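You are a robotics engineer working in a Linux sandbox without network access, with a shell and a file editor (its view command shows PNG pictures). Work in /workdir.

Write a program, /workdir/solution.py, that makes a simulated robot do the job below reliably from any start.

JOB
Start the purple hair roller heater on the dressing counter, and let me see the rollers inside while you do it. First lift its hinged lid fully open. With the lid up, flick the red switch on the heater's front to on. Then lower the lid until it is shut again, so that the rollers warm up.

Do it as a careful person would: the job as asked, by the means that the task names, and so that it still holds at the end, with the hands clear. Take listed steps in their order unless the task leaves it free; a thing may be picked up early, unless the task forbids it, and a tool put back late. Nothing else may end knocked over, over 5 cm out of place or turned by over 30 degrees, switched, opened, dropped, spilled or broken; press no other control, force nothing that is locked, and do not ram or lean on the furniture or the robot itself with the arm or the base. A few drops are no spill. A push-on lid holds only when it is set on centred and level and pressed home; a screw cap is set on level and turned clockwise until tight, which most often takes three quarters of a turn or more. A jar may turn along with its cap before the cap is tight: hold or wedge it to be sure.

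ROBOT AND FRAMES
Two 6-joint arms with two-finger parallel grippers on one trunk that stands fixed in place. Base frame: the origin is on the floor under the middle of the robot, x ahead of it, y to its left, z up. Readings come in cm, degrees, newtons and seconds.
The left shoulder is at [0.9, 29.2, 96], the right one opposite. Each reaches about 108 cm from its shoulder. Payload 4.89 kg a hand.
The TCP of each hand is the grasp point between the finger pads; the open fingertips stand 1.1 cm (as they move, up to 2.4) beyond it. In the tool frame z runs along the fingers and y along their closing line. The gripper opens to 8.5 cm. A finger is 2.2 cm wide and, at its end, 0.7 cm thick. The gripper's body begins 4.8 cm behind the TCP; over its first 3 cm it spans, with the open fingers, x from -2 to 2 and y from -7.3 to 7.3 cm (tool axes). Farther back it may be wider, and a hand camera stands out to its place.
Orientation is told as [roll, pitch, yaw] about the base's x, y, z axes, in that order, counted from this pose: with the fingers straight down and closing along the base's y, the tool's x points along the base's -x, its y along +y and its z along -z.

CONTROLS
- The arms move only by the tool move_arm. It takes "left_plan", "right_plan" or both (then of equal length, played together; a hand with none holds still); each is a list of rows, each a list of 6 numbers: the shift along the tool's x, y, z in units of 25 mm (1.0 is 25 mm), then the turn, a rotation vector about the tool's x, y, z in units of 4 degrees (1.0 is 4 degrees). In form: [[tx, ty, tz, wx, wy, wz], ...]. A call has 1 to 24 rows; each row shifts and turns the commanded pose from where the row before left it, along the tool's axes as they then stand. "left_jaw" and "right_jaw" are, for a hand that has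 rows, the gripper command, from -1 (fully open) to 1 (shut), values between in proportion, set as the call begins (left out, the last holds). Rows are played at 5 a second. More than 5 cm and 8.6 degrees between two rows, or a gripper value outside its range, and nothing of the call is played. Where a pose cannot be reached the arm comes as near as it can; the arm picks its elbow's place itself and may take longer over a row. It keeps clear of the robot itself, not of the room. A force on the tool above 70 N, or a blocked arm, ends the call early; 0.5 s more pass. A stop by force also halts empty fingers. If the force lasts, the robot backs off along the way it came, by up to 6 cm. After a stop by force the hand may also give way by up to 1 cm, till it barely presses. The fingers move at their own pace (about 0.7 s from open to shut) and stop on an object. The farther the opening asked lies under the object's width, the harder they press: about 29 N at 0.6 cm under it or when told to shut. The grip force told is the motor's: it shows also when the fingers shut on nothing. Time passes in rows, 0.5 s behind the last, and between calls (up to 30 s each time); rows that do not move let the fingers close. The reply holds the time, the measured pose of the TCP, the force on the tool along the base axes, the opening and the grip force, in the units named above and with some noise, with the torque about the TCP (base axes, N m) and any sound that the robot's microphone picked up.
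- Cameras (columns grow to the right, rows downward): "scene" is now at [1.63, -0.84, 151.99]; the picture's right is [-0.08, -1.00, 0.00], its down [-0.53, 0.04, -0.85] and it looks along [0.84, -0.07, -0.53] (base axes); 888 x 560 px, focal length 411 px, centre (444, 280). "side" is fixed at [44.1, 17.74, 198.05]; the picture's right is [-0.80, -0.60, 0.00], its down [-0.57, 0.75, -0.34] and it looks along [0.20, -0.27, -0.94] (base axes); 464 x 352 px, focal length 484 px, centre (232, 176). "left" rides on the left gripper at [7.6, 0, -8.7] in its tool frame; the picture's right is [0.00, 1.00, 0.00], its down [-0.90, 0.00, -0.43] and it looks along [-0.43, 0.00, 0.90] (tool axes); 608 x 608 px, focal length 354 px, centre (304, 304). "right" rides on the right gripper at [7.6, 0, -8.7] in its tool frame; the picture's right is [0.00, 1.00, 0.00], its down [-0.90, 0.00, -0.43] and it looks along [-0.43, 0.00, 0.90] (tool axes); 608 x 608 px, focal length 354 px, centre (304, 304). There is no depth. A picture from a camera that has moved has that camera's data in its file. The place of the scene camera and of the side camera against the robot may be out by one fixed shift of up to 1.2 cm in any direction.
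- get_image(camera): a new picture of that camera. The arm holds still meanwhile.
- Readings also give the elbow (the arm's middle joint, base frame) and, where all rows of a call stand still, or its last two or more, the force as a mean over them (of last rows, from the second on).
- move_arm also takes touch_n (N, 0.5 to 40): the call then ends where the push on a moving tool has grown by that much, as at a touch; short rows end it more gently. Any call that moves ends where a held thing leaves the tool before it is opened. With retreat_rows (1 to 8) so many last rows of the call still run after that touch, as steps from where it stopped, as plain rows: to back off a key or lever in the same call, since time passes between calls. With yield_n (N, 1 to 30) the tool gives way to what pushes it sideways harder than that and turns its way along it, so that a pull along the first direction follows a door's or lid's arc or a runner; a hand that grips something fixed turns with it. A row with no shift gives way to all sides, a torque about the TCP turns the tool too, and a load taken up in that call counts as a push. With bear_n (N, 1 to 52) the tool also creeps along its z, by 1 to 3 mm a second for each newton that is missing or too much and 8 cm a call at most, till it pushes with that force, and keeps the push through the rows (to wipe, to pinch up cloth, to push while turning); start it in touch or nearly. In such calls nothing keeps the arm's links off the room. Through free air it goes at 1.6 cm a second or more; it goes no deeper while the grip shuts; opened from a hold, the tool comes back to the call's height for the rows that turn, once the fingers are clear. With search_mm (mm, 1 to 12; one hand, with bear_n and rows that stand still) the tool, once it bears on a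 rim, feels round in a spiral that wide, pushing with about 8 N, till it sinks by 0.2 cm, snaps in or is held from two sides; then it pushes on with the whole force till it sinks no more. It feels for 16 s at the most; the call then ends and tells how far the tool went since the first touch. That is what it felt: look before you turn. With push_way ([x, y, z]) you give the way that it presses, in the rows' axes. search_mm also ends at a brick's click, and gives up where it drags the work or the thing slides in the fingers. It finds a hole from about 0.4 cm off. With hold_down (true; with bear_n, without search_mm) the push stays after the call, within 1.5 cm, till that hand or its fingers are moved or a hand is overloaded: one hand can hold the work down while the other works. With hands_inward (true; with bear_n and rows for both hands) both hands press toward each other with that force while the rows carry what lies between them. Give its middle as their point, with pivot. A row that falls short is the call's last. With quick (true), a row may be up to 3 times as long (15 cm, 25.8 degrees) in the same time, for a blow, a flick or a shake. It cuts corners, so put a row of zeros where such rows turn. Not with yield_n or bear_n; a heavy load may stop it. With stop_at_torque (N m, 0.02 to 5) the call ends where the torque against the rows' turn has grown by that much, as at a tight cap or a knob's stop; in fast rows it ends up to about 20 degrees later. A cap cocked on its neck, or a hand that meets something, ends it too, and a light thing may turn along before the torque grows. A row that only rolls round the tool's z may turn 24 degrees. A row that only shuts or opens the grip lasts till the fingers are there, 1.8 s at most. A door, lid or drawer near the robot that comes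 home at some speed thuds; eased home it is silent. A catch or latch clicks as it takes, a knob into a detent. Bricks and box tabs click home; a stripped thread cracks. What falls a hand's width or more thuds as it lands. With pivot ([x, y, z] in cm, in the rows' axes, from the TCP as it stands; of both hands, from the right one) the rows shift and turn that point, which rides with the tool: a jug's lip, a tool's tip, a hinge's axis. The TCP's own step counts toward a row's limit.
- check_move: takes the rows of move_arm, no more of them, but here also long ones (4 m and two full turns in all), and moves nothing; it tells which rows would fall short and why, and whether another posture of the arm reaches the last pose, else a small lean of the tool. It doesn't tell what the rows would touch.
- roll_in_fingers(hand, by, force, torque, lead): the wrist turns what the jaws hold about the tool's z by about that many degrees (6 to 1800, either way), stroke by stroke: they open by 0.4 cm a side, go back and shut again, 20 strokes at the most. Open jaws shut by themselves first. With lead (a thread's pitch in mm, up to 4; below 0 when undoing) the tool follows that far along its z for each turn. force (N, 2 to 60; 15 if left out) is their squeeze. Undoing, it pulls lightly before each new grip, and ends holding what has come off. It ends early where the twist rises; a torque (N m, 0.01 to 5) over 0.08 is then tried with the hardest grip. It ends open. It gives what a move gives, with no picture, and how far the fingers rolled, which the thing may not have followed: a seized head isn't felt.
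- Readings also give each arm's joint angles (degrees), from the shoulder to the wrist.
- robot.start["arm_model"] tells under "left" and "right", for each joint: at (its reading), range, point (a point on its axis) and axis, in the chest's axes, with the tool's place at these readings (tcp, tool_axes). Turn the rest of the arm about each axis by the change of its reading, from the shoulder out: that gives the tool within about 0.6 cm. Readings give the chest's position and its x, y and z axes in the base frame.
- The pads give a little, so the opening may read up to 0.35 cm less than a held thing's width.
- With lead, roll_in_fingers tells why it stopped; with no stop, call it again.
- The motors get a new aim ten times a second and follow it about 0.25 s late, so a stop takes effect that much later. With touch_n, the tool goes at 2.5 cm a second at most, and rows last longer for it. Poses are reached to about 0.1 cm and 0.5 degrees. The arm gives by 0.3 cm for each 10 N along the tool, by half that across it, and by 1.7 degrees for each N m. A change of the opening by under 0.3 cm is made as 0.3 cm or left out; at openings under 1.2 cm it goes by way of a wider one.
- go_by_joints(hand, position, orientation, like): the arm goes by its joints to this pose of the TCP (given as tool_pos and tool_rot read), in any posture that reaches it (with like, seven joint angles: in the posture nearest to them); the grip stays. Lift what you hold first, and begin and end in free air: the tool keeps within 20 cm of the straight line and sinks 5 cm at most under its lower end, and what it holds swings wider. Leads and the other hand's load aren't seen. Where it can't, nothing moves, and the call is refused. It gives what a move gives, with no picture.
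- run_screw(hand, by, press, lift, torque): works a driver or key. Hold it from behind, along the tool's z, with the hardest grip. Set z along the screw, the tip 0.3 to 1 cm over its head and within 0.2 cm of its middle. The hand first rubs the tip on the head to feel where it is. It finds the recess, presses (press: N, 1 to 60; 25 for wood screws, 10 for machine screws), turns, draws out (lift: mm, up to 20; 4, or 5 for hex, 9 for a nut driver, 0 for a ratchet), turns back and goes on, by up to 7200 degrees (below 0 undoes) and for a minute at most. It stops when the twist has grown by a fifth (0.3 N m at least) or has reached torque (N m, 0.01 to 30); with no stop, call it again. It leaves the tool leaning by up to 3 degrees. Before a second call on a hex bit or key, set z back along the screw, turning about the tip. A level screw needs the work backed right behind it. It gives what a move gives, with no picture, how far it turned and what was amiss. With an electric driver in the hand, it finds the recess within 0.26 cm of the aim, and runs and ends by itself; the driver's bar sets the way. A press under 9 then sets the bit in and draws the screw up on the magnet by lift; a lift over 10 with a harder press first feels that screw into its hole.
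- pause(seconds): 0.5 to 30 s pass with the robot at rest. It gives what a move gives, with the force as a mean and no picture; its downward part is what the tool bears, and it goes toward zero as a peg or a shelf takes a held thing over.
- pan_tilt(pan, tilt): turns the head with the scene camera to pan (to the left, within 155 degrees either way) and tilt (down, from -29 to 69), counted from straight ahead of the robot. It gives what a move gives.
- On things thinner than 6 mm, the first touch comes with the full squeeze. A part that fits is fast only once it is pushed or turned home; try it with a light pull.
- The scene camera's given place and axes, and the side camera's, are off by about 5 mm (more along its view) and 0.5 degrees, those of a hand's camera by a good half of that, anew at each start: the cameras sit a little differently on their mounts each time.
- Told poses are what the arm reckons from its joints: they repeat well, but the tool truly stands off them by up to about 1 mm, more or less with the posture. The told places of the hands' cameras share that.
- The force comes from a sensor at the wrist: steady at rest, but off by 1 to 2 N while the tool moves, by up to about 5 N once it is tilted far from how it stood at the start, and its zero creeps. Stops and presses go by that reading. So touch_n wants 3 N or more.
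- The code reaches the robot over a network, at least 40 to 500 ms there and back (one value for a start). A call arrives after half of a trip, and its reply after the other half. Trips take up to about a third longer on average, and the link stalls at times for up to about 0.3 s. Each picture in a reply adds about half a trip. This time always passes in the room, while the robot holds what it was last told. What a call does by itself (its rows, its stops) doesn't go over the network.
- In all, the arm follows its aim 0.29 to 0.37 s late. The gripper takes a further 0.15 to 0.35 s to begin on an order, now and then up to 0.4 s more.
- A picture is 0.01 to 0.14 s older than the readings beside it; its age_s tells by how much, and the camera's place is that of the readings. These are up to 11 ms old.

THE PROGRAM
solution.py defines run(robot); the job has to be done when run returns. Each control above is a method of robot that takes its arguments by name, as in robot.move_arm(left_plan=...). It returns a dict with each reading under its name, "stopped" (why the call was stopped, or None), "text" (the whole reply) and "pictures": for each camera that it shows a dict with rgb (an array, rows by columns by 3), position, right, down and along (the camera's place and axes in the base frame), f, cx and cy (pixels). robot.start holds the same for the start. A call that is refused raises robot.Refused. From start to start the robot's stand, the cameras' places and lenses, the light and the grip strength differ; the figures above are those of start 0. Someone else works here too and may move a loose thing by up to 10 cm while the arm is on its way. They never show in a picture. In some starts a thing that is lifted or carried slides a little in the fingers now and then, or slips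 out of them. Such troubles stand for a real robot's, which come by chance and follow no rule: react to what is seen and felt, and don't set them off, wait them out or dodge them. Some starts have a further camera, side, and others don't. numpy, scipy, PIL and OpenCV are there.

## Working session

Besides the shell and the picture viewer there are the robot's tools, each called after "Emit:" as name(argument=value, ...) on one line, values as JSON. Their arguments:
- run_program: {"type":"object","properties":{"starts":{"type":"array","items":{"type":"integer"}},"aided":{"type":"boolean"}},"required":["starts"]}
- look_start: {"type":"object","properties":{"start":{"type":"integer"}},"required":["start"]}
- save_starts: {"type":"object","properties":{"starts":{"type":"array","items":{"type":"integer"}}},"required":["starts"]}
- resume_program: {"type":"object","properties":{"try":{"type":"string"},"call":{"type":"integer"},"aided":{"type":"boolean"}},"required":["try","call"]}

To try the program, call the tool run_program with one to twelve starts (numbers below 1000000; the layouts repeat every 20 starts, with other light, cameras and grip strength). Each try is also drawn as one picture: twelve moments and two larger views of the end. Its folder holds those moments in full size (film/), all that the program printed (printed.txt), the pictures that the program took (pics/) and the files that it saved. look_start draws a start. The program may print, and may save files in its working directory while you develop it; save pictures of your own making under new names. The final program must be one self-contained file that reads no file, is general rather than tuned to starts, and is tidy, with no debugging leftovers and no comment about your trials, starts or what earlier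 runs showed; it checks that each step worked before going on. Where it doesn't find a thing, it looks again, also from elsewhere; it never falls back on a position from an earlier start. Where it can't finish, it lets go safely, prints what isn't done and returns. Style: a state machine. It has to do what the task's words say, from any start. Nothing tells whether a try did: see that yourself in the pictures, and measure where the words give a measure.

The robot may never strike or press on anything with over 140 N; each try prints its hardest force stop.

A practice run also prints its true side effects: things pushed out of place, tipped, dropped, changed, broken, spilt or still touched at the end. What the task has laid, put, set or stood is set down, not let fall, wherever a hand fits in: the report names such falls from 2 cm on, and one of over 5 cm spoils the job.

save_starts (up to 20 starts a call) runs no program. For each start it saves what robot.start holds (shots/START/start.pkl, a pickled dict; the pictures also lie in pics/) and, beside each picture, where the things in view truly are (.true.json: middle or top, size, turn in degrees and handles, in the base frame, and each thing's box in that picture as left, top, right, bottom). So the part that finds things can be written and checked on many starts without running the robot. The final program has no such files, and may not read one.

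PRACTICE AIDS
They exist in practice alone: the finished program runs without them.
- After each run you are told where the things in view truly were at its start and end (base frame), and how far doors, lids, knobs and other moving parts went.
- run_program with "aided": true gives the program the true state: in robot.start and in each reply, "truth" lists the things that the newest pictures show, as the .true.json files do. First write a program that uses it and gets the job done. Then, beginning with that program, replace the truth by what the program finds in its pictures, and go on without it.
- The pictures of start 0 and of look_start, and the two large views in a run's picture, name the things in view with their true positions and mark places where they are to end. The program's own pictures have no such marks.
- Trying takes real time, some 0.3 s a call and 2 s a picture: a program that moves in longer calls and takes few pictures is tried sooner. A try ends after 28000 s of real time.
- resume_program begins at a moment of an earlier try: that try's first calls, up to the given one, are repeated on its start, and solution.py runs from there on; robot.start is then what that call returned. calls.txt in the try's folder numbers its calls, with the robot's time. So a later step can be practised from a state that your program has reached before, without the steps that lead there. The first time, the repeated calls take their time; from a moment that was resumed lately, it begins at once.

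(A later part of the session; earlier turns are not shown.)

View /workdir/work/z.png

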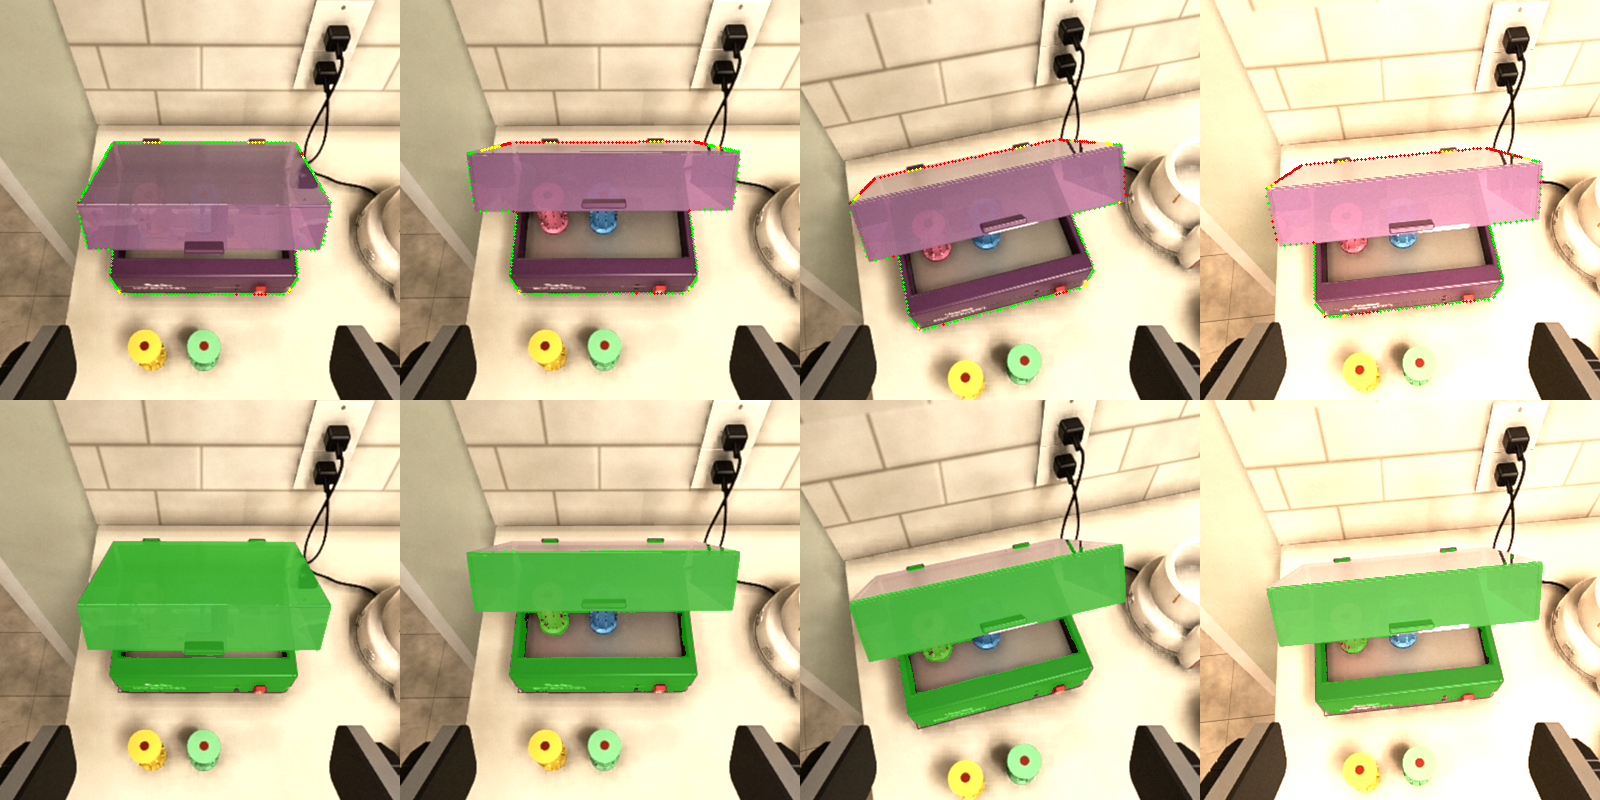

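```bash
cd /workdir; wc -l work/main.py; cat work/main.py
```

```text
612 work/main.py
"""Starts the hair roller heater: lid fully open, red switch on, lid shut again.

Lengths are in cm, angles in degrees, forces in N. The heater's own frame has its origin in
the middle of the hinge, x toward its back, y to the left and z up. A heater pose is the
array [x, y, z, yaw, lid angle] in the base frame.
"""
from collections import Counter
from itertools import product

import cv2
import numpy as np
from scipy.ndimage import gaussian_filter1d
from scipy.optimize import least_squares
from scipy.spatial.transform import Rotation

# The heater's shape, as boxes: (part of the lid?, low corner, high corner) with the lid shut.
YAW, LID = 3, 4
BOXES = [
    (False, (-17.0, -11.85, -11.7), (-0.1, 11.85, -5.3)),   # body
    (False, (-1.2, -11.3, -5.3), (-0.2, 11.3, -0.45)),      # back wall
    (True, (-17.1, -12.0, -0.25), (-0.1, 12.0, 0.05)),      # lid: top
    (True, (-17.1, -12.0, -5.05), (-16.8, 12.0, 0.05)),     # lid: front
    (True, (-17.1, 11.7, -5.05), (-0.1, 12.0, 0.05)),       # lid: left side
    (True, (-17.1, -12.0, -5.05), (-0.1, -11.7, 0.05)),     # lid: right side
    (True, (-18.75, -2.0, -4.6), (-17.1, 2.0, -4.0)),       # lid: tab
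]
TAB = np.array([-18.25, 0.0, -4.3])         # where the pads pinch the tab
TAB_WIDTH = 4.0
ROCKER = np.array([-17.1, -7.5, -8.8])      # the switch's pivot
ROCKER_FACE = 0.8                           # how far it stands out
ROCKER_WIDTH = 1.4
ROCKER_THROW = 22.0                         # a little short of its whole way from off to on
LAMP = np.array([-17.15, -4.5, -8.2])       # glows while the heater is on
LID_OPEN, LID_SHUT = 100.0, 0.0
LID_TOLERANCE = 1.5

# The hand, in the tool frame.
JAW_OPEN = 8.5
PAD = np.array([-0.15, 0.0, 1.87])          # the spot of the pads that holds the tab
FINGER_TIP = np.array([1.1, 0.0, 2.4])      # upper corner of the nearly shut fingers' ends

# Places of the TCP to look from, in the heater's frame.
SURVEY_PLACES = [(-32.6, 0, 24.8), (-40, 0, 30), (-36, 9, 27), (-36, -9, 27)]
FRONT_PLACE = (-28.3, 0, 4.7)
LOOK_PITCH = 40.0
HEAD_SWEEP = [(0, 35), (30, 35), (-30, 35), (0, 15), (0, 55), (65, 35), (-65, 35)]

MAX_VISITS = 12                             # of any one state


# ---------------------------------------------------------------------------- geometry

def turn(axis, degrees):
    return Rotation.from_euler(axis, degrees, degrees=True).as_matrix()


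def unit(vector):
    return vector / np.linalg.norm(vector, axis=-1, keepdims=True)


def part_axes(pose, on_lid):
    body = turn("z", pose[YAW])
    return body @ turn("y", pose[LID]) if on_lid else body


def place(pose, points, on_lid=False):
    """Points of the heater's frame in the base frame."""
    return np.asarray(points, float) @ part_axes(pose, on_lid).T + pose[:3]


def with_lid(pose, angle):
    return np.append(pose[:LID], angle)


def hand_axes(pitch, yaw):
    """Tool axes for fingers that point along yaw and down by pitch, with the camera on top."""
    level = np.array([[0.0, 0.0, 1.0], [0.0, -1.0, 0.0], [1.0, 0.0, 0.0]])
    return turn("z", yaw) @ turn("y", pitch) @ level


# ---------------------------------------------------------------------------- vision

class View:
    """A picture in balanced colours, with its camera."""

    def __init__(self, picture):
        self.axes = np.array([picture["right"], picture["down"], picture["along"]], float)
        self.origin = np.array(picture["position"], float)
        self.f = picture["f"]
        self.centre = np.array([picture["cx"], picture["cy"]]) - 0.5
        rgb = cv2.GaussianBlur(np.asarray(picture["rgb"], np.float32), (0, 0), 0.7)
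        grey = rgb.mean(2)
        pale = (grey > np.percentile(grey, 60)) & (rgb.max(2) < 250) & (rgb.min(2) > 0.6 * rgb.max(2))
        self.rgb = rgb / (np.median(rgb[pale], 0) if pale.any() else 255)
        r, g, b = np.moveaxis(np.log(self.rgb + 0.04), 2, 0)
        lit = self.rgb.max(2) > 0.1
        self.purple = ((np.minimum(r - g, b - g) > 0.07) & (r - b < 0.45) & lit).astype(np.float32)
        self.red = ((np.minimum(r - g, r - b) > 0.6) & lit).astype(np.float32)
        self.green = np.ascontiguousarray(self.rgb[..., 1])

    def to_camera(self, points):
        return (points - self.origin) @ self.axes.T

    def to_pixels(self, seen):
        return self.centre + self.f * seen[..., :2] / np.maximum(seen[..., 2:], 0.1)

    def project(self, points):
        return self.to_pixels(self.to_camera(points))

    def ray(self, pixel):
        return np.append((pixel - self.centre) / self.f, 1.0) @ self.axes

    def shows(self, points):
        pixels, size = self.project(points), np.array(self.green.shape[::-1])
        return ((pixels > 4) & (pixels < size - 5)).all(-1) & (self.to_camera(points)[..., 2] > 3)

    def around(self, layer, point, radius):
        """The values of a layer within a radius (cm) of a point."""
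        rows, columns = np.indices(layer.shape)
        u, v = self.project(point)
        reach = max(self.f * radius / self.to_camera(point)[2], 1.0)
        return layer[np.hypot(columns - u, rows - v) <= reach]


def profiles(layer, pixels, normals, steps):
    """A layer sampled along the normal through each pixel."""
    at = (pixels[:, None] + steps[None, :, None] * normals[:, None]).astype(np.float32)
    return cv2.remap(layer, at[..., 0], at[..., 1], cv2.INTER_LINEAR, borderMode=cv2.BORDER_REPLICATE)


def steepest_rise(samples, steps, near, within):
    """Where each profile brightens most, to a fraction of a pixel, and how steeply."""
    slope = np.gradient(samples, axis=1)
    allowed = abs(steps[None] - near[:, None]) <= within
    at = np.clip(np.where(allowed, slope, -1).argmax(1), 1, len(steps) - 2)
    before, peak, after = (slope[np.arange(len(at)), at + k] for k in (-1, 0, 1))
    shift = 0.5 * (before - after) / np.minimum(before - 2 * peak + after, -1e-6)
    return steps[at] + np.clip(shift, -0.5, 0.5), peak


def outline(view, pose):
    """The heater's outline from this view: points in its own frame, which of them lie on the
    lid, and the outward normals in the picture."""
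    found = []
    for on_lid, low, high in BOXES:
        low, high, axes = np.array(low), np.array(high), part_axes(pose, on_lid)
        eye = (view.origin - pose[:3]) @ axes
        for along, upper_i, upper_j in product(range(3), (False, True), (False, True)):
            i, j = (along + 1) % 3, (along + 2) % 3
            count = int((high[along] - low[along] - 0.8) / 0.5)
            faces_i = eye[i] > high[i] if upper_i else eye[i] < low[i]
            faces_j = eye[j] > high[j] if upper_j else eye[j] < low[j]
            if count < 1 or faces_i == faces_j:
                continue
            edge = np.empty((count, 3))
            edge[:, along] = np.linspace(low[along] + 0.6, high[along] - 0.6, count)
            edge[:, i] = high[i] if upper_i else low[i]
            edge[:, j] = high[j] if upper_j else low[j]
            outward = unit(np.cross(edge[0] - eye, np.eye(3)[along]))
            outward = axes @ outward * np.sign(outward @ (edge[0] - (low + high) / 2))
            found.append((edge, np.full(count, on_lid), np.tile(outward, (count, 1))))
    points, on_lid, outward = (np.concatenate(column) for column in zip(*found))
    world = place_mixed(pose, points, on_lid)
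    free = view.shows(world)
    for box_on_lid, low, high in BOXES:
        axes = part_axes(pose, box_on_lid)
        eye = (view.origin - pose[:3]) @ axes
        rays = (world + 0.06 * outward - view.origin) @ axes + 1e-9
        to_low, to_high = (low - eye) / rays, (high - eye) / rays
        free &= np.minimum(to_low, to_high).max(1) > np.maximum(to_low, to_high).min(1)
    return points[free], on_lid[free], unit(outward[free] @ view.axes[:2].T)


def place_mixed(pose, points, on_lid):
    return np.where(on_lid[:, None], place(pose, points, True), place(pose, points))


def purple_edges(view, pixels, normals, reach):
    """Where the purple ends along each normal, and whether such an edge is there at all."""
    steps = np.arange(-reach - 5.0, reach + 6)
    purple = profiles(view.purple, pixels, normals, steps)
    green = profiles(view.green, pixels, normals, steps)
    fall = -5 * gaussian_filter1d(purple, 2, axis=1, order=1) * (1 - 0.4 * abs(steps) / reach)
    fall[:, abs(steps) > reach] = 0
    rows, at = np.arange(len(pixels)), np.clip(fall.argmax(1), 5, len(steps) - 6)
    offset, slope = steepest_rise(green, steps, steps[at], 2)
    clear = (fall[rows, at] > 0.45) & (slope > 0.025) & (green[rows, at + 4] > green[rows, at - 3] + 0.06)
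    return pixels + normals * offset[:, None], clear


def fit_outline(view, guess, spread=(5.0, 5.0, 5.0, 10.0, 20.0)):
    """Refines a pose, known to within a spread, on the heater's edges. Gives it with the share
    of the outline that fits, leaving out what the black gripper hides."""
    pose = guess
    for reach in (24, 12, 6, 4):
        points, on_lid, normals = outline(view, pose)
        if len(points) < 40:
            return guess, 0.0
        pixels = view.project(place_mixed(pose, points, on_lid))
        edges, clear = purple_edges(view, pixels, normals, reach)

        def misses(trial):
            return ((view.project(place_mixed(trial, points, on_lid)) - edges) * normals).sum(1)[clear]

        pose = least_squares(lambda trial: np.append(misses(trial), (trial - guess) / spread), pose,
                             loss="cauchy", f_scale=reach / 5).x
    hidden = (profiles(view.green, pixels, normals, np.array([4.0]))[:, 0] < 0.2) & ~clear
    return pose, np.sum(abs(misses(pose)) < 1.5) / max(np.sum(~hidden), 40)


def purple_blobs(view):
    """The largest purple patches, with their holes filled."""
    mask = cv2.morphologyEx(view.purple, cv2.MORPH_OPEN, np.ones((3, 3)))
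    mask = cv2.morphologyEx(mask, cv2.MORPH_CLOSE, np.ones((9, 9))).astype(np.uint8)
    contours = cv2.findContours(mask, cv2.RETR_EXTERNAL, cv2.CHAIN_APPROX_SIMPLE)[0]
    largest = sorted(contours, key=cv2.contourArea, reverse=True)[:3]
    return [cv2.fillPoly(np.zeros_like(mask), [c], 1) for c in largest if cv2.contourArea(c) > 600]


def silhouette(view, pose):
    mask = np.zeros(view.green.shape, np.uint8)
    for on_lid, low, high in BOXES:
        corners = view.project(place(pose, list(product(*zip(low, high))), on_lid))
        cv2.fillConvexPoly(mask, cv2.convexHull(np.round(corners).astype(np.int32)), 1)
    return mask


def area_and_middle(mask):
    moments = cv2.moments(mask, True)
    area = max(moments["m00"], 1.0)
    return area, np.array([moments["m10"], moments["m01"]]) / area


def lay_over(view, blob, yaw, lid):
    """Moves a heater of this yaw and lid angle, from far off, until it covers a blob. Gives its
    pose and the overlap."""
    area, middle = area_and_middle(blob)
    pose = np.array([0.0, 0.0, 0.0, yaw, lid])
    centre = np.mean([place(pose, (low, high), on_lid) for on_lid, low, high in BOXES], axis=(0, 1))
    aim, depth = middle, view.f * 40 / np.sqrt(area)
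    for _ in range(6):
        pose[:3] = view.origin + depth * view.ray(aim) - centre
        drawn = silhouette(view, pose)
        drawn_area, drawn_middle = area_and_middle(drawn)
        aim = aim + middle - drawn_middle
        depth *= np.clip((drawn_area / area) ** 0.4, 0.7, 1.4)
    return pose, np.count_nonzero(drawn & blob) / np.count_nonzero(drawn | blob)


def explains(view, blob, pose):
    """Whether this is a pose that the heater can have, and it accounts for all of a blob's purple."""
    if not LID_SHUT - 4 < pose[LID] < LID_OPEN + 4:
        return False
    covered = cv2.dilate(silhouette(view, pose), np.ones((7, 7)))
    return covered[blob * view.purple > 0].mean() > 0.98


def shows_switch(view, pose):
    face = place(pose, ROCKER - [ROCKER_FACE, 0, 0])
    return bool(view.shows(face)) and view.around(view.red, face, 1.2).mean() > 0.1


def lamp_glows(view, pose):
    lamp = place(pose, LAMP)
    return bool(view.shows(lamp)) and view.around(view.green, lamp, 0.4).max() > 0.75


def search(view):
    """The pose of the heater, wherever it is in the picture and however its lid stands, or None."""
    for blob in purple_blobs(view):
        guesses = [lay_over(view, blob, yaw, lid) for yaw in range(-45, 46, 15) for lid in range(0, 101, 10)]
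        guesses.sort(key=lambda guess: -guess[1])
        fits = [fit_outline(view, fit_outline(view, guess)[0]) for guess, _ in guesses[:6]]
        for pose, share in sorted(fits, key=lambda fit: -fit[1]):
            if share > 0.55 and explains(view, blob, pose) and shows_switch(view, pose):
                return pose
    return None


def finger_edges(width):
    """Edges of the open fingers' ends in the tool frame: points, directions and outward ways."""
    found = []
    for side in (-1, 1):
        y = side * width / 2
        for start, end, outward, count in (
                ((0.7, y, 1.09), (-0.6, y, 1.09), (0, -side, 1), 12),
                ((-1.06, y, 0.2), (-1.06, y, -2.0), (-1, -side, 0), 16),
                ((1.1, y + side * 0.2, 0.77), (1.1, y + side * 0.55, 0.77), (1, 0, 1), 8)):
            found.append((np.linspace(start, end, count), np.tile(np.subtract(end, start), (count, 1)),
                          np.tile(outward, (count, 1))))
    return (np.concatenate(column) for column in zip(*found))


def camera_shift(view, tcp, tool_axes, width):
    """How far the hand's camera stands off its told place, in its own axes, as the open fingers
    in its picture show it. Gives that with the share of their edges that fits."""
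    points, directions, outward = finger_edges(width)
    seen, ahead, beside = (view.to_camera(p @ tool_axes.T + tcp)
                           for p in (points, points + 0.01 * directions, points + 0.01 * outward))
    tangents = view.to_pixels(ahead) - view.to_pixels(seen)
    normals = unit(tangents[:, ::-1] * [1, -1])
    normals *= np.sign(((view.to_pixels(beside) - view.to_pixels(seen)) * normals).sum(1))[:, None]
    shift = np.zeros(3)
    for reach, layer, loss in ((25, np.log(view.green + 0.15), "soft_l1"),
                               (8, np.log(view.green + 0.15), "cauchy"), (3, view.green, "cauchy")):
        pixels, steps = view.to_pixels(seen - shift), np.arange(-reach - 3.0, reach + 4)
        offset, slope = steepest_rise(profiles(layer, pixels, normals, steps), steps, np.zeros(len(seen)), reach)
        edges = pixels + normals * offset[:, None]

        def misses(trial):
            return ((view.to_pixels(seen - trial) - edges) * normals).sum(1)[slope > 0.03]

        shift = least_squares(lambda trial: np.append(misses(trial), trial), shift,
                              loss=loss, f_scale=max(1, reach / 8)).x
    return shift, np.sum(abs(misses(shift)) < 1.5) / len(seen)


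# ---------------------------------------------------------------------------- the arm

def rows_through(poses):
    """Rows for move_arm that lead from the first pose through the others."""
    rows = []
    for (tcp, axes), (next_tcp, next_axes) in zip(poses, poses[1:]):
        rotation = Rotation.from_matrix(axes.T @ next_axes).as_rotvec(degrees=True)
        rows.append([*(axes.T @ (next_tcp - tcp) / 2.5).tolist(), *(rotation / 4).tolist()])
    return rows


class Arm:
    """One arm with its hand camera. Moves take poses (TCP, tool axes) in the base frame."""

    STILL = [0.0] * 6

    def __init__(self, robot, side):
        self.robot, self.side, self.reply = robot, side, robot.start
        self.home = self.tcp
        self.shift, self.shift_share = np.zeros(3), 0.0

    def reading(self, name):
        return np.array(self.reply[f"{self.side}_{name}"], float)

    @property
    def tcp(self):
        return self.reading("tool_pos")

    @property
    def axes(self):
        return turn("xyz", self.reading("tool_rot")) @ np.diag([-1.0, 1.0, -1.0])

    @property
    def force(self):
        return self.reading("contact_force")

    @property
    def width(self):
        return float(self.reading("grip_width"))

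    def heard(self, sound):
        return any(line.startswith("heard") and sound in line for line in self.reply["text"].splitlines())

    def play(self, rows, width=None, **options):
        """Plays rows; tells whether they ran to their end."""
        if width is not None:
            options[f"{self.side}_jaw"] = 1 - 2 * width / JAW_OPEN
        self.reply = self.robot.move_arm(**{f"{self.side}_plan": rows}, **options)
        return not self.reply["stopped"]

    def follow(self, poses, **options):
        """Goes from the first pose through the others and comes to rest for steady readings."""
        rows = rows_through(poses)
        return all(self.play(rows[first:first + 22] + [self.STILL] * 2, **options)
                   for first in range(0, len(rows), 22))

    def go(self, tcp, axes, step=3.0, **options):
        """Goes in a straight line; tells whether it got there."""
        start, start_axes = self.tcp, self.axes
        rotation = Rotation.from_matrix(start_axes.T @ axes).as_rotvec()
        count = int(max(np.linalg.norm(tcp - start) / step, np.degrees(np.linalg.norm(rotation)) / 7)) + 1
        poses = [(start + (tcp - start) * part, start_axes @ Rotation.from_rotvec(rotation * part).as_matrix())
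                 for part in np.linspace(0, 1, count + 1)]
        return self.follow(poses, **options) and np.linalg.norm(self.tcp - tcp) < 0.5

    def back_off(self, distance, step=1.0):
        return self.go(self.tcp - distance * self.axes[:, 2], self.axes, step)

    def set_jaws(self, width):
        self.play([self.STILL] * 5, width)

    def roll_half_turn(self):
        """Brings the camera to the far side of the hand, the way round that the wrist allows."""
        way = 1 if self.reading("joint angles")[-1] * (1 if self.side == "left" else -1) > 0 else -1
        return self.play([[0, 0, 0, 0, 0, way * 22.5 / 4]] * 8)

    def look(self):
        """A view from the hand; with open fingers it also corrects the camera's place."""
        view = View(self.robot.get_image(camera=self.side)["pictures"][self.side])
        if self.width > JAW_OPEN - 0.2 and self.shift_share < 0.9:
            shift, share = camera_shift(view, self.tcp, self.axes, self.width)
            if share > max(self.shift_share, 0.6):
                self.shift, self.shift_share = shift, share
        view.origin += self.shift @ view.axes
        return view


# ---------------------------------------------------------------------------- the job

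class Job:
    """The state machine. Each state is a method that returns the next one, or None at the end."""

    def __init__(self, robot):
        self.robot = robot
        self.arm = None
        self.heater = None          # pose, as last seen
        self.opened = False         # the lid was seen fully open
        self.on = False             # the lamp was seen to glow
        self.finished = False
        self.at_heater = False      # the fingers are on it or just in front of it
        self.free_force = None      # the force reading just before a grip

    def run(self):
        state, visits = self.find, Counter()
        while state:
            visits[state] += 1
            if visits[state] > MAX_VISITS:
                print(f"Giving up: too many attempts at '{state.__name__}'.")
                break
            try:
                state = state()
            except self.robot.Refused as refusal:
                print(f"Giving up: a move was refused ({refusal}).")
                break
        if not self.finished:
            self.let_go()
        self.report()

    # -- poses and checks

    @property
    def lid_goal(self):
        return LID_SHUT if self.on and self.opened else LID_OPEN

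    def lid_is(self, angle):
        return abs(self.heater[LID] - angle) < LID_TOLERANCE

    def holds(self, width):
        return abs(self.arm.width - width) < 0.4

    def looking_pose(self, where):
        return place(self.heater, where), hand_axes(LOOK_PITCH, self.heater[YAW])

    def tab_pose(self, angle, back=0.0, give=0.0):
        """The hand on the tab at this lid angle. The tab swivels between the pads as the lid turns."""
        axes = hand_axes(np.interp(angle, (LID_SHUT, LID_OPEN), (34, 45)), self.heater[YAW])
        return place(with_lid(self.heater, angle), TAB + give, True) - axes @ (PAD + [0, 0, back]), axes

    def switch_pose(self, out, up=-1.0, pitch=67.0, tilt=0.0):
        """The hand with its finger tips so far out from and above the rocker's pivot, and then
        tilted about it. Steep fingers down at its lower end have all its height between the pads."""
        axes = hand_axes(pitch + tilt, self.heater[YAW])
        return place(self.heater, ROCKER + turn("y", tilt) @ [-out, 0, up]) - axes @ FINGER_TIP, axes

    def track(self, lid_in_view=True):
        """Looks from close by and refines the heater's pose. Gives the view, or None where the
        heater is not where it was."""
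        view = self.arm.look()
        pose, share = fit_outline(view, self.heater, (0.1, 0.1, 0.1, 0.3, 0.3 if lid_in_view else 0.01))
        near = (abs(pose - self.heater) < (1.0, 1.0, 1.0, 3.0, 3.0)).all()
        if not (near and share > 0.35 and any(explains(view, blob, pose) for blob in purple_blobs(view)[:1])):
            print("The heater is not where it was; looking again.")
            return None
        self.heater = pose
        return view

    def withdraw(self):
        if self.at_heater:
            self.arm.back_off(3, step=0.6)
            self.arm.back_off(5, step=2.5)
            self.at_heater = False

    def let_go(self):
        if self.at_heater:
            try:
                if self.arm.width > 1:
                    self.arm.set_jaws(TAB_WIDTH + 2.5)
                self.withdraw()
            except self.robot.Refused:
                print("The hand could not be drawn back.")

    def report(self):
        if self.finished:
            print("Done: the lid was opened, the heater switched on and the lid shut again.")
        elif self.heater is None:
            print("Not done: the heater was not found.")
        else:
            steps = (("opening the lid fully", self.opened), ("switching on", self.on), ("shutting the lid", False))
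            print("Not done: " + ", ".join(step for step, done in steps if not done) + ".")

    # -- states

    def find(self):
        """Finds the heater with the head camera, turning the head until it shows."""
        for head in [None] + HEAD_SWEEP:
            if head:
                self.robot.pan_tilt(pan=head[0], tilt=head[1])
            pose = search(View(self.robot.get_image(camera="scene")["pictures"]["scene"]))
            if pose is not None:
                self.heater = pose
                return self.survey if self.arm else self.prepare
        print("The heater does not show from the head.")
        return None

    def prepare(self):
        """Moves the farther hand aside and turns the nearer one's camera up."""
        work, idle = ("left", "right") if self.heater[1] > 0 else ("right", "left")
        self.arm, other = Arm(self.robot, work), Arm(self.robot, idle)
        other.go(other.tcp + [0, 15 if idle == "left" else -15, 0], other.axes)
        return self.survey if self.arm.roll_half_turn() else None

    def survey(self):
        """Sees the whole heater from above its front and picks the next step from its lid."""
        self.withdraw()
        for where in SURVEY_PLACES:
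            self.arm.go(*self.looking_pose(where), width=JAW_OPEN)
            pose = search(self.arm.look())
            if pose is not None:
                self.heater = pose
                self.opened |= self.lid_is(LID_OPEN)
                print(f"The lid stands at {pose[LID]:.1f} degrees.")
                return self.read_lamp if self.lid_is(self.lid_goal) else self.reach_tab
        self.arm.go(self.arm.home, self.arm.axes)
        return self.find

    def reach_tab(self):
        """Brings the open fingers to both sides of the tab, looking again on the way."""
        for back in (8, 3):
            if not (self.arm.go(*self.tab_pose(self.heater[LID], back), width=TAB_WIDTH + 2.5) and self.track()):
                return self.survey
        self.at_heater = True
        arrived = self.arm.go(*self.tab_pose(self.heater[LID]), step=0.3, touch_n=4)
        return self.grip if arrived else self.survey

    def grip(self):
        self.free_force = self.arm.force
        self.arm.set_jaws(TAB_WIDTH - 0.5)
        return self.swing if self.holds(TAB_WIDTH) else self.release

    def swing(self):
        """Leads the lid round its hinge in short arcs that get slower toward the end. After each
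        the hand gives way to what it feels across the arc, so that the heater is not dragged."""
        angle, goal, give, spoke = self.heater[LID], self.lid_goal, np.zeros(3), unit(TAB)
        while angle != goal:
            load = (self.arm.force - self.free_force) @ part_axes(with_lid(self.heater, angle), True)
            if not self.holds(TAB_WIDTH) or np.linalg.norm(load) > 20:
                print("The lid does not follow the hand; letting go.")
                break
            left = abs(goal - angle)
            next_angle = goal if left <= 2 else angle + np.sign(goal - angle) * min(8, left * 0.6)
            next_give = give + np.clip(0.015 * (spoke * (spoke @ load) + [0, load[1], 0]), -0.15, 0.15)
            count = 9 if next_angle == goal else 5
            arc = zip(np.linspace(angle, next_angle, count), np.linspace(give, next_give, count))
            if not self.arm.follow([self.tab_pose(a, give=g) for a, g in arc]):
                break
            angle, give = next_angle, next_give
        self.heater[LID] = angle
        return self.release

    def release(self):
        self.arm.set_jaws(TAB_WIDTH + 2.5)
        return self.survey

    def read_lamp(self):
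        """Looks at the heater's front, with the lid just seen fully open or shut."""
        shut = self.lid_is(LID_SHUT)
        self.arm.go(*self.looking_pose(FRONT_PLACE), width=JAW_OPEN)
        view = self.track(lid_in_view=shut)
        if not view:
            return self.survey
        self.on = lamp_glows(view, self.heater)
        print(f"The lamp is {'on' if self.on else 'off'}.")
        if self.on:
            return self.leave if shut else self.survey
        return self.survey if shut else self.reach_switch

    def reach_switch(self):
        """Brings the finger tips to both sides of the rocker, looking again on the way."""
        self.arm.go(*self.switch_pose(4, 3, pitch=45), width=ROCKER_WIDTH + 1.6)
        view = self.track(lid_in_view=False)
        if not (view and shows_switch(view, self.heater)):
            return self.survey
        self.at_heater = True
        self.arm.go(*self.switch_pose(ROCKER_FACE + 0.8), step=0.8)
        self.arm.go(*self.switch_pose(0.1), step=0.15, touch_n=3)
        return self.flick

    def flick(self):
        """Pinches the rocker and tips it over about its pivot. A push would shove the loose
        heater away before a stiff switch gave in."""
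        self.arm.set_jaws(0.0)
        if self.holds(ROCKER_WIDTH):
            self.arm.follow([self.switch_pose(0.1, tilt=tilt) for tilt in np.linspace(0, ROCKER_THROW, 9)])
        self.arm.set_jaws(ROCKER_WIDTH + 1.6)
        self.withdraw()
        return self.read_lamp

    def leave(self):
        self.finished = True
        self.arm.go(*self.looking_pose(SURVEY_PLACES[0]))
        return None


def run(robot):
    Job(robot).run()
```

```bash
cd /workdir; ls work; ls runs; cat work/t8.py; cat work/t9.py; cat work/e9.py; cat work/dev.py; cat work/vis0.py
```

```text
bundle.py
crop.py
dev.py
e1.py
e2.py
e3.py
e4.py
e5.py
e6.py
e7.py
e8.py
e9.py
fing.py
kin.py
lib.py
m0.png
m1.png
main.py
model.pkl
mont.py
show.sh
t1.py
t2.py
t3.py
t4.py
t5.py
t6.py
t7.py
t8.py
t9.py
tri.py
vis0.py
z.png
z2.png
zoom.py
002_start0
003_start0
004_start0
005_start0
006_start1
006_start2
006_start3
006_start4
006_start5
006_start6
007_start1
007_start3
008_start1
009_start20
009_start21
009_start22
009_start23
009_start24
009_start25
009_start26
009_start27
009_start28
009_start29
009_start30
009_start31
010_start20
010_start30
011_start30
012_start20
012_start32
import sys,pickle,json,glob,numpy as np,cv2
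sys.path.insert(0,'/workdir/work')
import main as M
from vis0 import rec
from PIL import Image
np.set_printoptions(precision=2,suppress=True,linewidth=170)
for d in sys.argv[1:]:
    sh=None
    for f in sorted(glob.glob(d+'/g*.pkl'),key=lambda f:(int(f.split('/g')[1].split('_')[0]),f)):
        pic,p,R,w,x=rec(f); v=M.View(pic)
        if sh is None: sh,q=M.camera_shift(v,p,R,w)
        v.origin+=sh@v.axes; y=M.search(v)
        y2,q=M.fit_outline(v,x); b=M.purple_blobs(v)[0]
        if y is None or abs(y-x)[:3].max()>.4 or abs(y-x)[3:].max()>1 or q<.68:
            print(f[-22:],x[4],None if y is None else y-x,'from truth',y2-x,'%.2f'%q,M.explains(v,b,y2),M.shows_switch(v,y2))
import sys,pickle,numpy as np,cv2
sys.path.insert(0,'/workdir/work')
import main as M
from vis0 import rec
from PIL import Image
ims=[];sh=None
for f in sys.argv[1:]:
    pic,p,R,w,x=rec(f); v=M.View(pic); sh,q=M.camera_shift(v,p,R,w); v.origin+=sh@v.axes
    im=np.clip(pic['rgb']*1.5,0,255).astype(np.uint8); im2=im.copy(); im2[v.purple>0]=(im[v.purple>0]*.5+[0,127,0]).astype(np.uint8)
    P,L,N=M.outline(v,x); px=v.project(M.place_mixed(x,P,L)); e,c=M.purple_edges(v,px,N,4)
    ok=c&(np.linalg.norm(e-px,axis=1)<2)
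    for a,o,cc in zip(px,ok,c): cv2.circle(im,tuple(np.round(a).astype(int)),1,(0,255,0) if o else (255,255,0) if cc else (255,0,0),-1)
    ims.append(np.vstack([im[40:440,100:500],im2[40:440,100:500]]))
Image.fromarray(np.hstack(ims)).save('/workdir/work/z.png')

import pickle
np.set_printoptions(precision=2, suppress=True, linewidth=200)
def run(robot):
    job=Job(robot); job.find(); job.prepare(); arm=job.arm; n=0
    rng=np.random.default_rng(int(robot.start['left_tool_pos'][1]*100))
    def shot(name):
        r=robot.get_image(camera='left'); pickle.dump({**r,'p':arm.tcp,'R':arm.axes,'w':arm.width},open(name+'.pkl','wb'))
        l=[t for t in r['truth'] if t['name']=='roller heater lid'][0]
        return np.r_[l['pivot'],np.degrees(np.arctan2(-l['axis'][0],l['axis'][1])),l['now']]
    job.survey()
    for goal in (0,12,27,43,58,72,88,100):
        if goal:
            Job.lid_goal=goal
            if job.reach_tab()!=job.grip: print('no reach'); 
            else: job.grip(); job.swing(); job.release()
            job.withdraw()
        arm.go(*job.looking_pose(SURVEY_PLACES[0]),width=JAW_OPEN); x=job.heater=shot(f'g{goal}_0'); print(goal,x)
        for k in (1,2,3):
            a=rng.uniform(0,7); d=rng.uniform(5,10); fake=x+[d*np.cos(a)-3*(np.cos(a)>0),d*np.sin(a),0,rng.uniform(-25,12),0]
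            arm.go(place(fake,SURVEY_PLACES[0]),hand_axes(40,fake[3])); shot(f'g{goal}_{k}')
        arm.go(*job.looking_pose(SURVEY_PLACES[0]))


# ---- development logging
import pickle as _pk, sys as _sys
np.set_printoptions(precision=2, suppress=True, linewidth=200)
class _Log:
    def __init__(s, robot):
        s.r = robot; s.start = robot.start; s.Refused = robot.Refused; s.f = open('log.txt', 'w'); s.n = 0; s.job = None; s.x = None
    def where(s):
        f = _sys._getframe(2); names = []
        while f:
            if isinstance(f.f_locals.get('self'), Job) and f.f_code.co_name != 'run': names.append(f.f_code.co_name)
            f = f.f_back
        return '/'.join(names[::-1])
    def truth(s, r):
        T = {t['name']: t for t in r.get('truth', []) or []}
        l = T.get('roller heater lid'); h = T.get('roller heater', {})
        if not l: return ''
        s.x = np.r_[l['pivot'], np.degrees(np.arctan2(-l['axis'][0], l['axis'][1])), l['now']]
        e = s.job.heater - s.x if s.job and s.job.heater is not None else ''
        return f"T{s.x} sw{T.get('roller heater switch', {}).get('now')} tilt{h.get('tilt')} err{e}"
    def __getattr__(s, k):
        def call(**a):
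            r = getattr(s.r, k)(**a); w = s.where(); s.n += 1
            if k == 'move_arm':
                h = 'left' if 'left_plan' in a else 'right'
                print(s.n, w, 't%.0f' % r['time'], np.array(r[h + '_tool_pos']), 'F', np.array(r[h + '_contact_force']), 'Ty', r[h + '_ft_torque'][1], 'w', r[h + '_grip_width'], r[h + '_grip_force'], 'j7 %.0f' % r[h + '_joint angles'][-1],
                      (r['stopped'] or '')[:70], [l for l in r['text'].split('\n') if l.startswith('heard')] or '', s.truth(r), file=s.f, flush=True)
            else:
                print(s.n, w, k, s.truth(r), r['text'][:400].replace('\n', '|') if k == 'check_move' else '', file=s.f, flush=True)
                if k == 'get_image' and s.job.arm:
                    _pk.dump({**r, 'p': s.job.arm.tcp, 'R': s.job.arm.axes, 'w': s.job.arm.width}, open('%03d_%s.pkl' % (s.n, w.split('/')[0]), 'wb'))
            return r
        return call
def run(robot):
    log = _Log(robot); log.job = Job(log); log.job.run()
import numpy as np,cv2,pickle
from scipy.spatial.transform import Rotation
from scipy.optimize import least_squares
from scipy.ndimage import gaussian_filter1d
np.set_printoptions(precision=2,suppress=True,linewidth=170)
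def turn(axis,deg): return Rotation.from_euler(axis,deg,degrees=True).as_matrix()
class View:
    def __init__(s,pic):
        s.axes=np.array([pic['right'],pic['down'],pic['along']],float)
        s.origin=np.array(pic['position'],float); s.f=pic['f']; s.centre=np.array([pic['cx'],pic['cy']])-.5
        rgb=cv2.GaussianBlur(np.asarray(pic['rgb'],np.float32),(0,0),.7)
        grey=rgb.mean(2); pale=(grey>np.percentile(grey,60))&(rgb.max(2)<250)&(rgb.min(2)>.6*rgb.max(2))
        white=np.median(rgb[pale],0)
        s.rgb=rgb/white; s.raw=pic['rgb']
        r,g,b=np.moveaxis(np.log(s.rgb+.04),2,0)
        s.purple=(np.minimum(r-g,b-g)>.07)&(r-b<.45)&(s.rgb.max(2)>.1)
        s.pm=s.purple.astype(np.float32); s.green=np.ascontiguousarray(s.rgb[...,1])
    def project(s,P):
        d=(P-s.origin)@s.axes.T
        return s.centre+s.f*d[...,:2]/np.maximum(d[...,2:],.1)
    def inside(s,uv,m=4):
        h,w=s.purple.shape
        return (uv[:,0]>m)&(uv[:,1]>m)&(uv[:,0]<w-1-m)&(uv[:,1]<h-1-m)
    def profile(s,img,uv,n,t):
        q=(uv[:,None]+t[None,:,None]*n[:,None]).astype(np.float32)
        return cv2.remap(img,q[...,0],q[...,1],cv2.INTER_LINEAR,borderMode=cv2.BORDER_REPLICATE)
def parts(D):
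    fx,bx,ly,lt,lb,by,bf,bb,bt,wy,wt,wb,tx=D
    return [(0,[bf,-by,bb],[-.1,by,bt]),(0,[wb-1,-wy,bt],[wb,wy,wt]),
     (1,[fx,-ly,lt-.3],[bx,ly,lt]),(1,[fx,-ly,lb],[fx+.3,ly,lt]),(1,[fx,ly-.3,lb],[bx,ly,lt]),(1,[fx,-ly,lb],[bx,.3-ly,lt]),(1,[tx,-2,-4.6],[fx,2,-4.0])]
D0=np.array([-17.1,-.1,12,0,-5.1,11.9,-17.1,-12.6,-5.2,11.9,-.4,-.1,-18.6])
NAMES='fx bx ly lt lb by bf bb bt wy wt wb tx'.split()
def place(x,P,lid):
    P=np.where(np.asarray(lid,bool)[:,None],P@turn('y',x[4]).T,P)
    return P@turn('z',x[3]).T+x[:3]
def outline(view,x,D,step=.5):
    PT=parts(D); out=[]
    Rs=[turn('z',x[3]),turn('z',x[3])@turn('y',x[4])]
    for k,(lid,lo,hi) in enumerate(PT):
        lo,hi=np.array(lo),np.array(hi); eye=(view.origin-x[:3])@Rs[lid]
        for ax in range(3):
            i,j=(ax+1)%3,(ax+2)%3
            n=int((hi[ax]-lo[ax]-.8)/step)
            if n<1: continue
            for a in(0,1):
                for b in(0,1):
                    fi=eye[i]>hi[i] if a else eye[i]<lo[i]; fj=eye[j]>hi[j] if b else eye[j]<lo[j]
                    if fi==fj: continue
                    F=np.zeros((n,3));F[:,i]=a;F[:,j]=b;F[:,ax]=np.linspace(.6,hi[ax]-lo[ax]-.6,n)/(hi[ax]-lo[ax])
                    P=(lo+F*(hi-lo))@Rs[lid].T+x[:3]
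                    N=np.cross(P[0]-view.origin,Rs[lid][:,ax]); N/=np.linalg.norm(N)
                    if N@(Rs[lid]@((lo+hi)/2)+x[:3]-P[0])>0: N=-N
                    n2=view.axes[:2]@N; n2/=np.linalg.norm(n2)
                    out.append(np.c_[np.full(n,k),F,P,np.tile(N,(n,1)),np.tile(n2,(n,1))])
    O=np.vstack(out); P=O[:,4:7]; keep=view.inside(view.project(P))&((P-view.origin)@view.axes[2]>3)
    for lid,lo,hi in PT:
        eye=(view.origin-x[:3])@Rs[lid]; d=(P+.06*O[:,7:10]-view.origin)@Rs[lid]+1e-9
        t0,t1=(lo-eye)/d,(hi-eye)/d
        keep&=np.minimum(t0,t1).max(1)>np.maximum(t0,t1).min(1)
    O=O[keep]; return O[:,0].astype(int),O[:,1:4],O[:,10:12]
def points(x,D,k,F):
    PT=parts(D); lo=np.array([p[1] for p in PT])[k]; hi=np.array([p[2] for p in PT])[k]; lid=np.array([p[0] for p in PT])[k]
    return place(x,lo+F*(hi-lo),lid)
def steepest(pr,t,near,within):
    g=np.gradient(pr,axis=1); g=np.where(abs(t[None]-near[:,None])<=within,g,-1)
    j=np.clip(g.argmax(1),1,len(t)-2); i=np.arange(len(j)); G=np.gradient(pr,axis=1)
    a,b,c=G[i,j-1],G[i,j],G[i,j+1]
    return t[j]+np.clip(.5*(a-c)/np.minimum(a-2*b+c,-1e-6),-.5,.5),b
def measure(view,uv,n,reach):
    t=np.arange(-reach-5,reach+6.)
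    pm=view.profile(view.pm,uv,n,t); gr=view.profile(view.green,uv,n,t)
    step=-gaussian_filter1d(pm,2,axis=1,order=1)*5*(1-.4*abs(t)/reach)
    step[:,abs(t)>reach]=0
    j=step.argmax(1); i=np.arange(len(j))
    d,slope=steepest(gr,t,t[j],2)
    return d,(step[i,j]>.45)&(slope>.025)&(gr[i,j+4]>gr[i,j-3]+.06)
def fit(view,x,D,reaches=(24,12,6,4),sig=(5,5,5,10,20)):
    x0=np.array(x,float); x=x0.copy()
    for reach in reaches:
        k,F,n=outline(view,x,D); uv=view.project(points(x,D,k,F)); d,ok=measure(view,uv,n,reach)
        k1,F1,n1,tg=k[ok],F[ok],n[ok],(uv+n*d[:,None])[ok]
        res=lambda x:np.r_[((view.project(points(x,D,k1,F1))-tg)*n1).sum(1),(x-x0)/sig]
        r=least_squares(res,x,loss='cauchy',f_scale=reach/5); x=r.x
    e=res(x)[:-5]
    return x,(abs(e)<1.5).sum()/len(k),(k1,F1,n1,tg,e)
def pad_edges(w,G=(0,1.1,1.09,1.1,1.09)):
    dy,xl,zt,xu,zu=G; P=[];T=[];O=[];K=[]
    for sg in(-1,1):
        y=sg*(w/2+dy)
        for q,(a,b,o) in enumerate([([.7,y,zt],[-.6,y,zt],[0,-sg,1]),([-xl,y,.2],[-xl,y,-2],[-1,-sg,0]),([xu,y+sg*.2,zu],[xu,y+sg*.55,zu],[1,0,1])]):
            m=(12,16,8)[q]
            P.append(np.linspace(a,b,m));T.append(np.tile(np.subtract(b,a),(m,1)));O.append(np.tile(o,(m,1)));K+=[q]*m
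    return np.vstack(P),np.vstack(T),np.vstack(O),np.array(K)
def calibrate(view,p,R,w,G=(0,1.1,1.09,1.1,1.09)):
    P,T,O,K=pad_edges(w,G); P=P@R.T+p; sh=np.zeros(3)
    uv=view.project(P); tt=view.project(P+.01*T@R.T)-uv; n=np.c_[tt[:,1],-tt[:,0]]; n/=np.linalg.norm(n,axis=1)[:,None]
    n*=np.sign(((view.project(P+.01*O@R.T)-uv)*n).sum(1))[:,None]
    lg=np.log(view.green+.15)
    for reach in(25,8,3):
        uv=view.project(P-sh@view.axes); t=np.arange(-reach-3,reach+4.)
        d,slope=steepest(view.profile(lg if reach>5 else view.green,uv,n,t),t,np.zeros(len(P)),reach); ok=slope>.03
        tg=uv+n*d[:,None]
        res=lambda s:np.r_[((view.project(P-s@view.axes)-tg)*n).sum(1)[ok],s/1.]
        sh=least_squares(res,sh,loss='soft_l1' if reach>10 else 'cauchy',f_scale=max(1,reach/8)).x
    e=res(sh)[:-3]
    return sh,(abs(e)<1.5).sum()/len(P),(ok,n,tg,e,K)
def rec(f):
    r=pickle.load(open(f,'rb')); pic=list(r['pictures'].values())[0]
    l=[t for t in r.get('truth',[]) if t['name']=='roller heater lid']
    x=None
    if l: l=l[0]; x=np.r_[l['pivot'],np.degrees(np.arctan2(-l['axis'][0],l['axis'][1])),l['now']]
    return pic,r['p'],r['R'],float(r['w']),x
```

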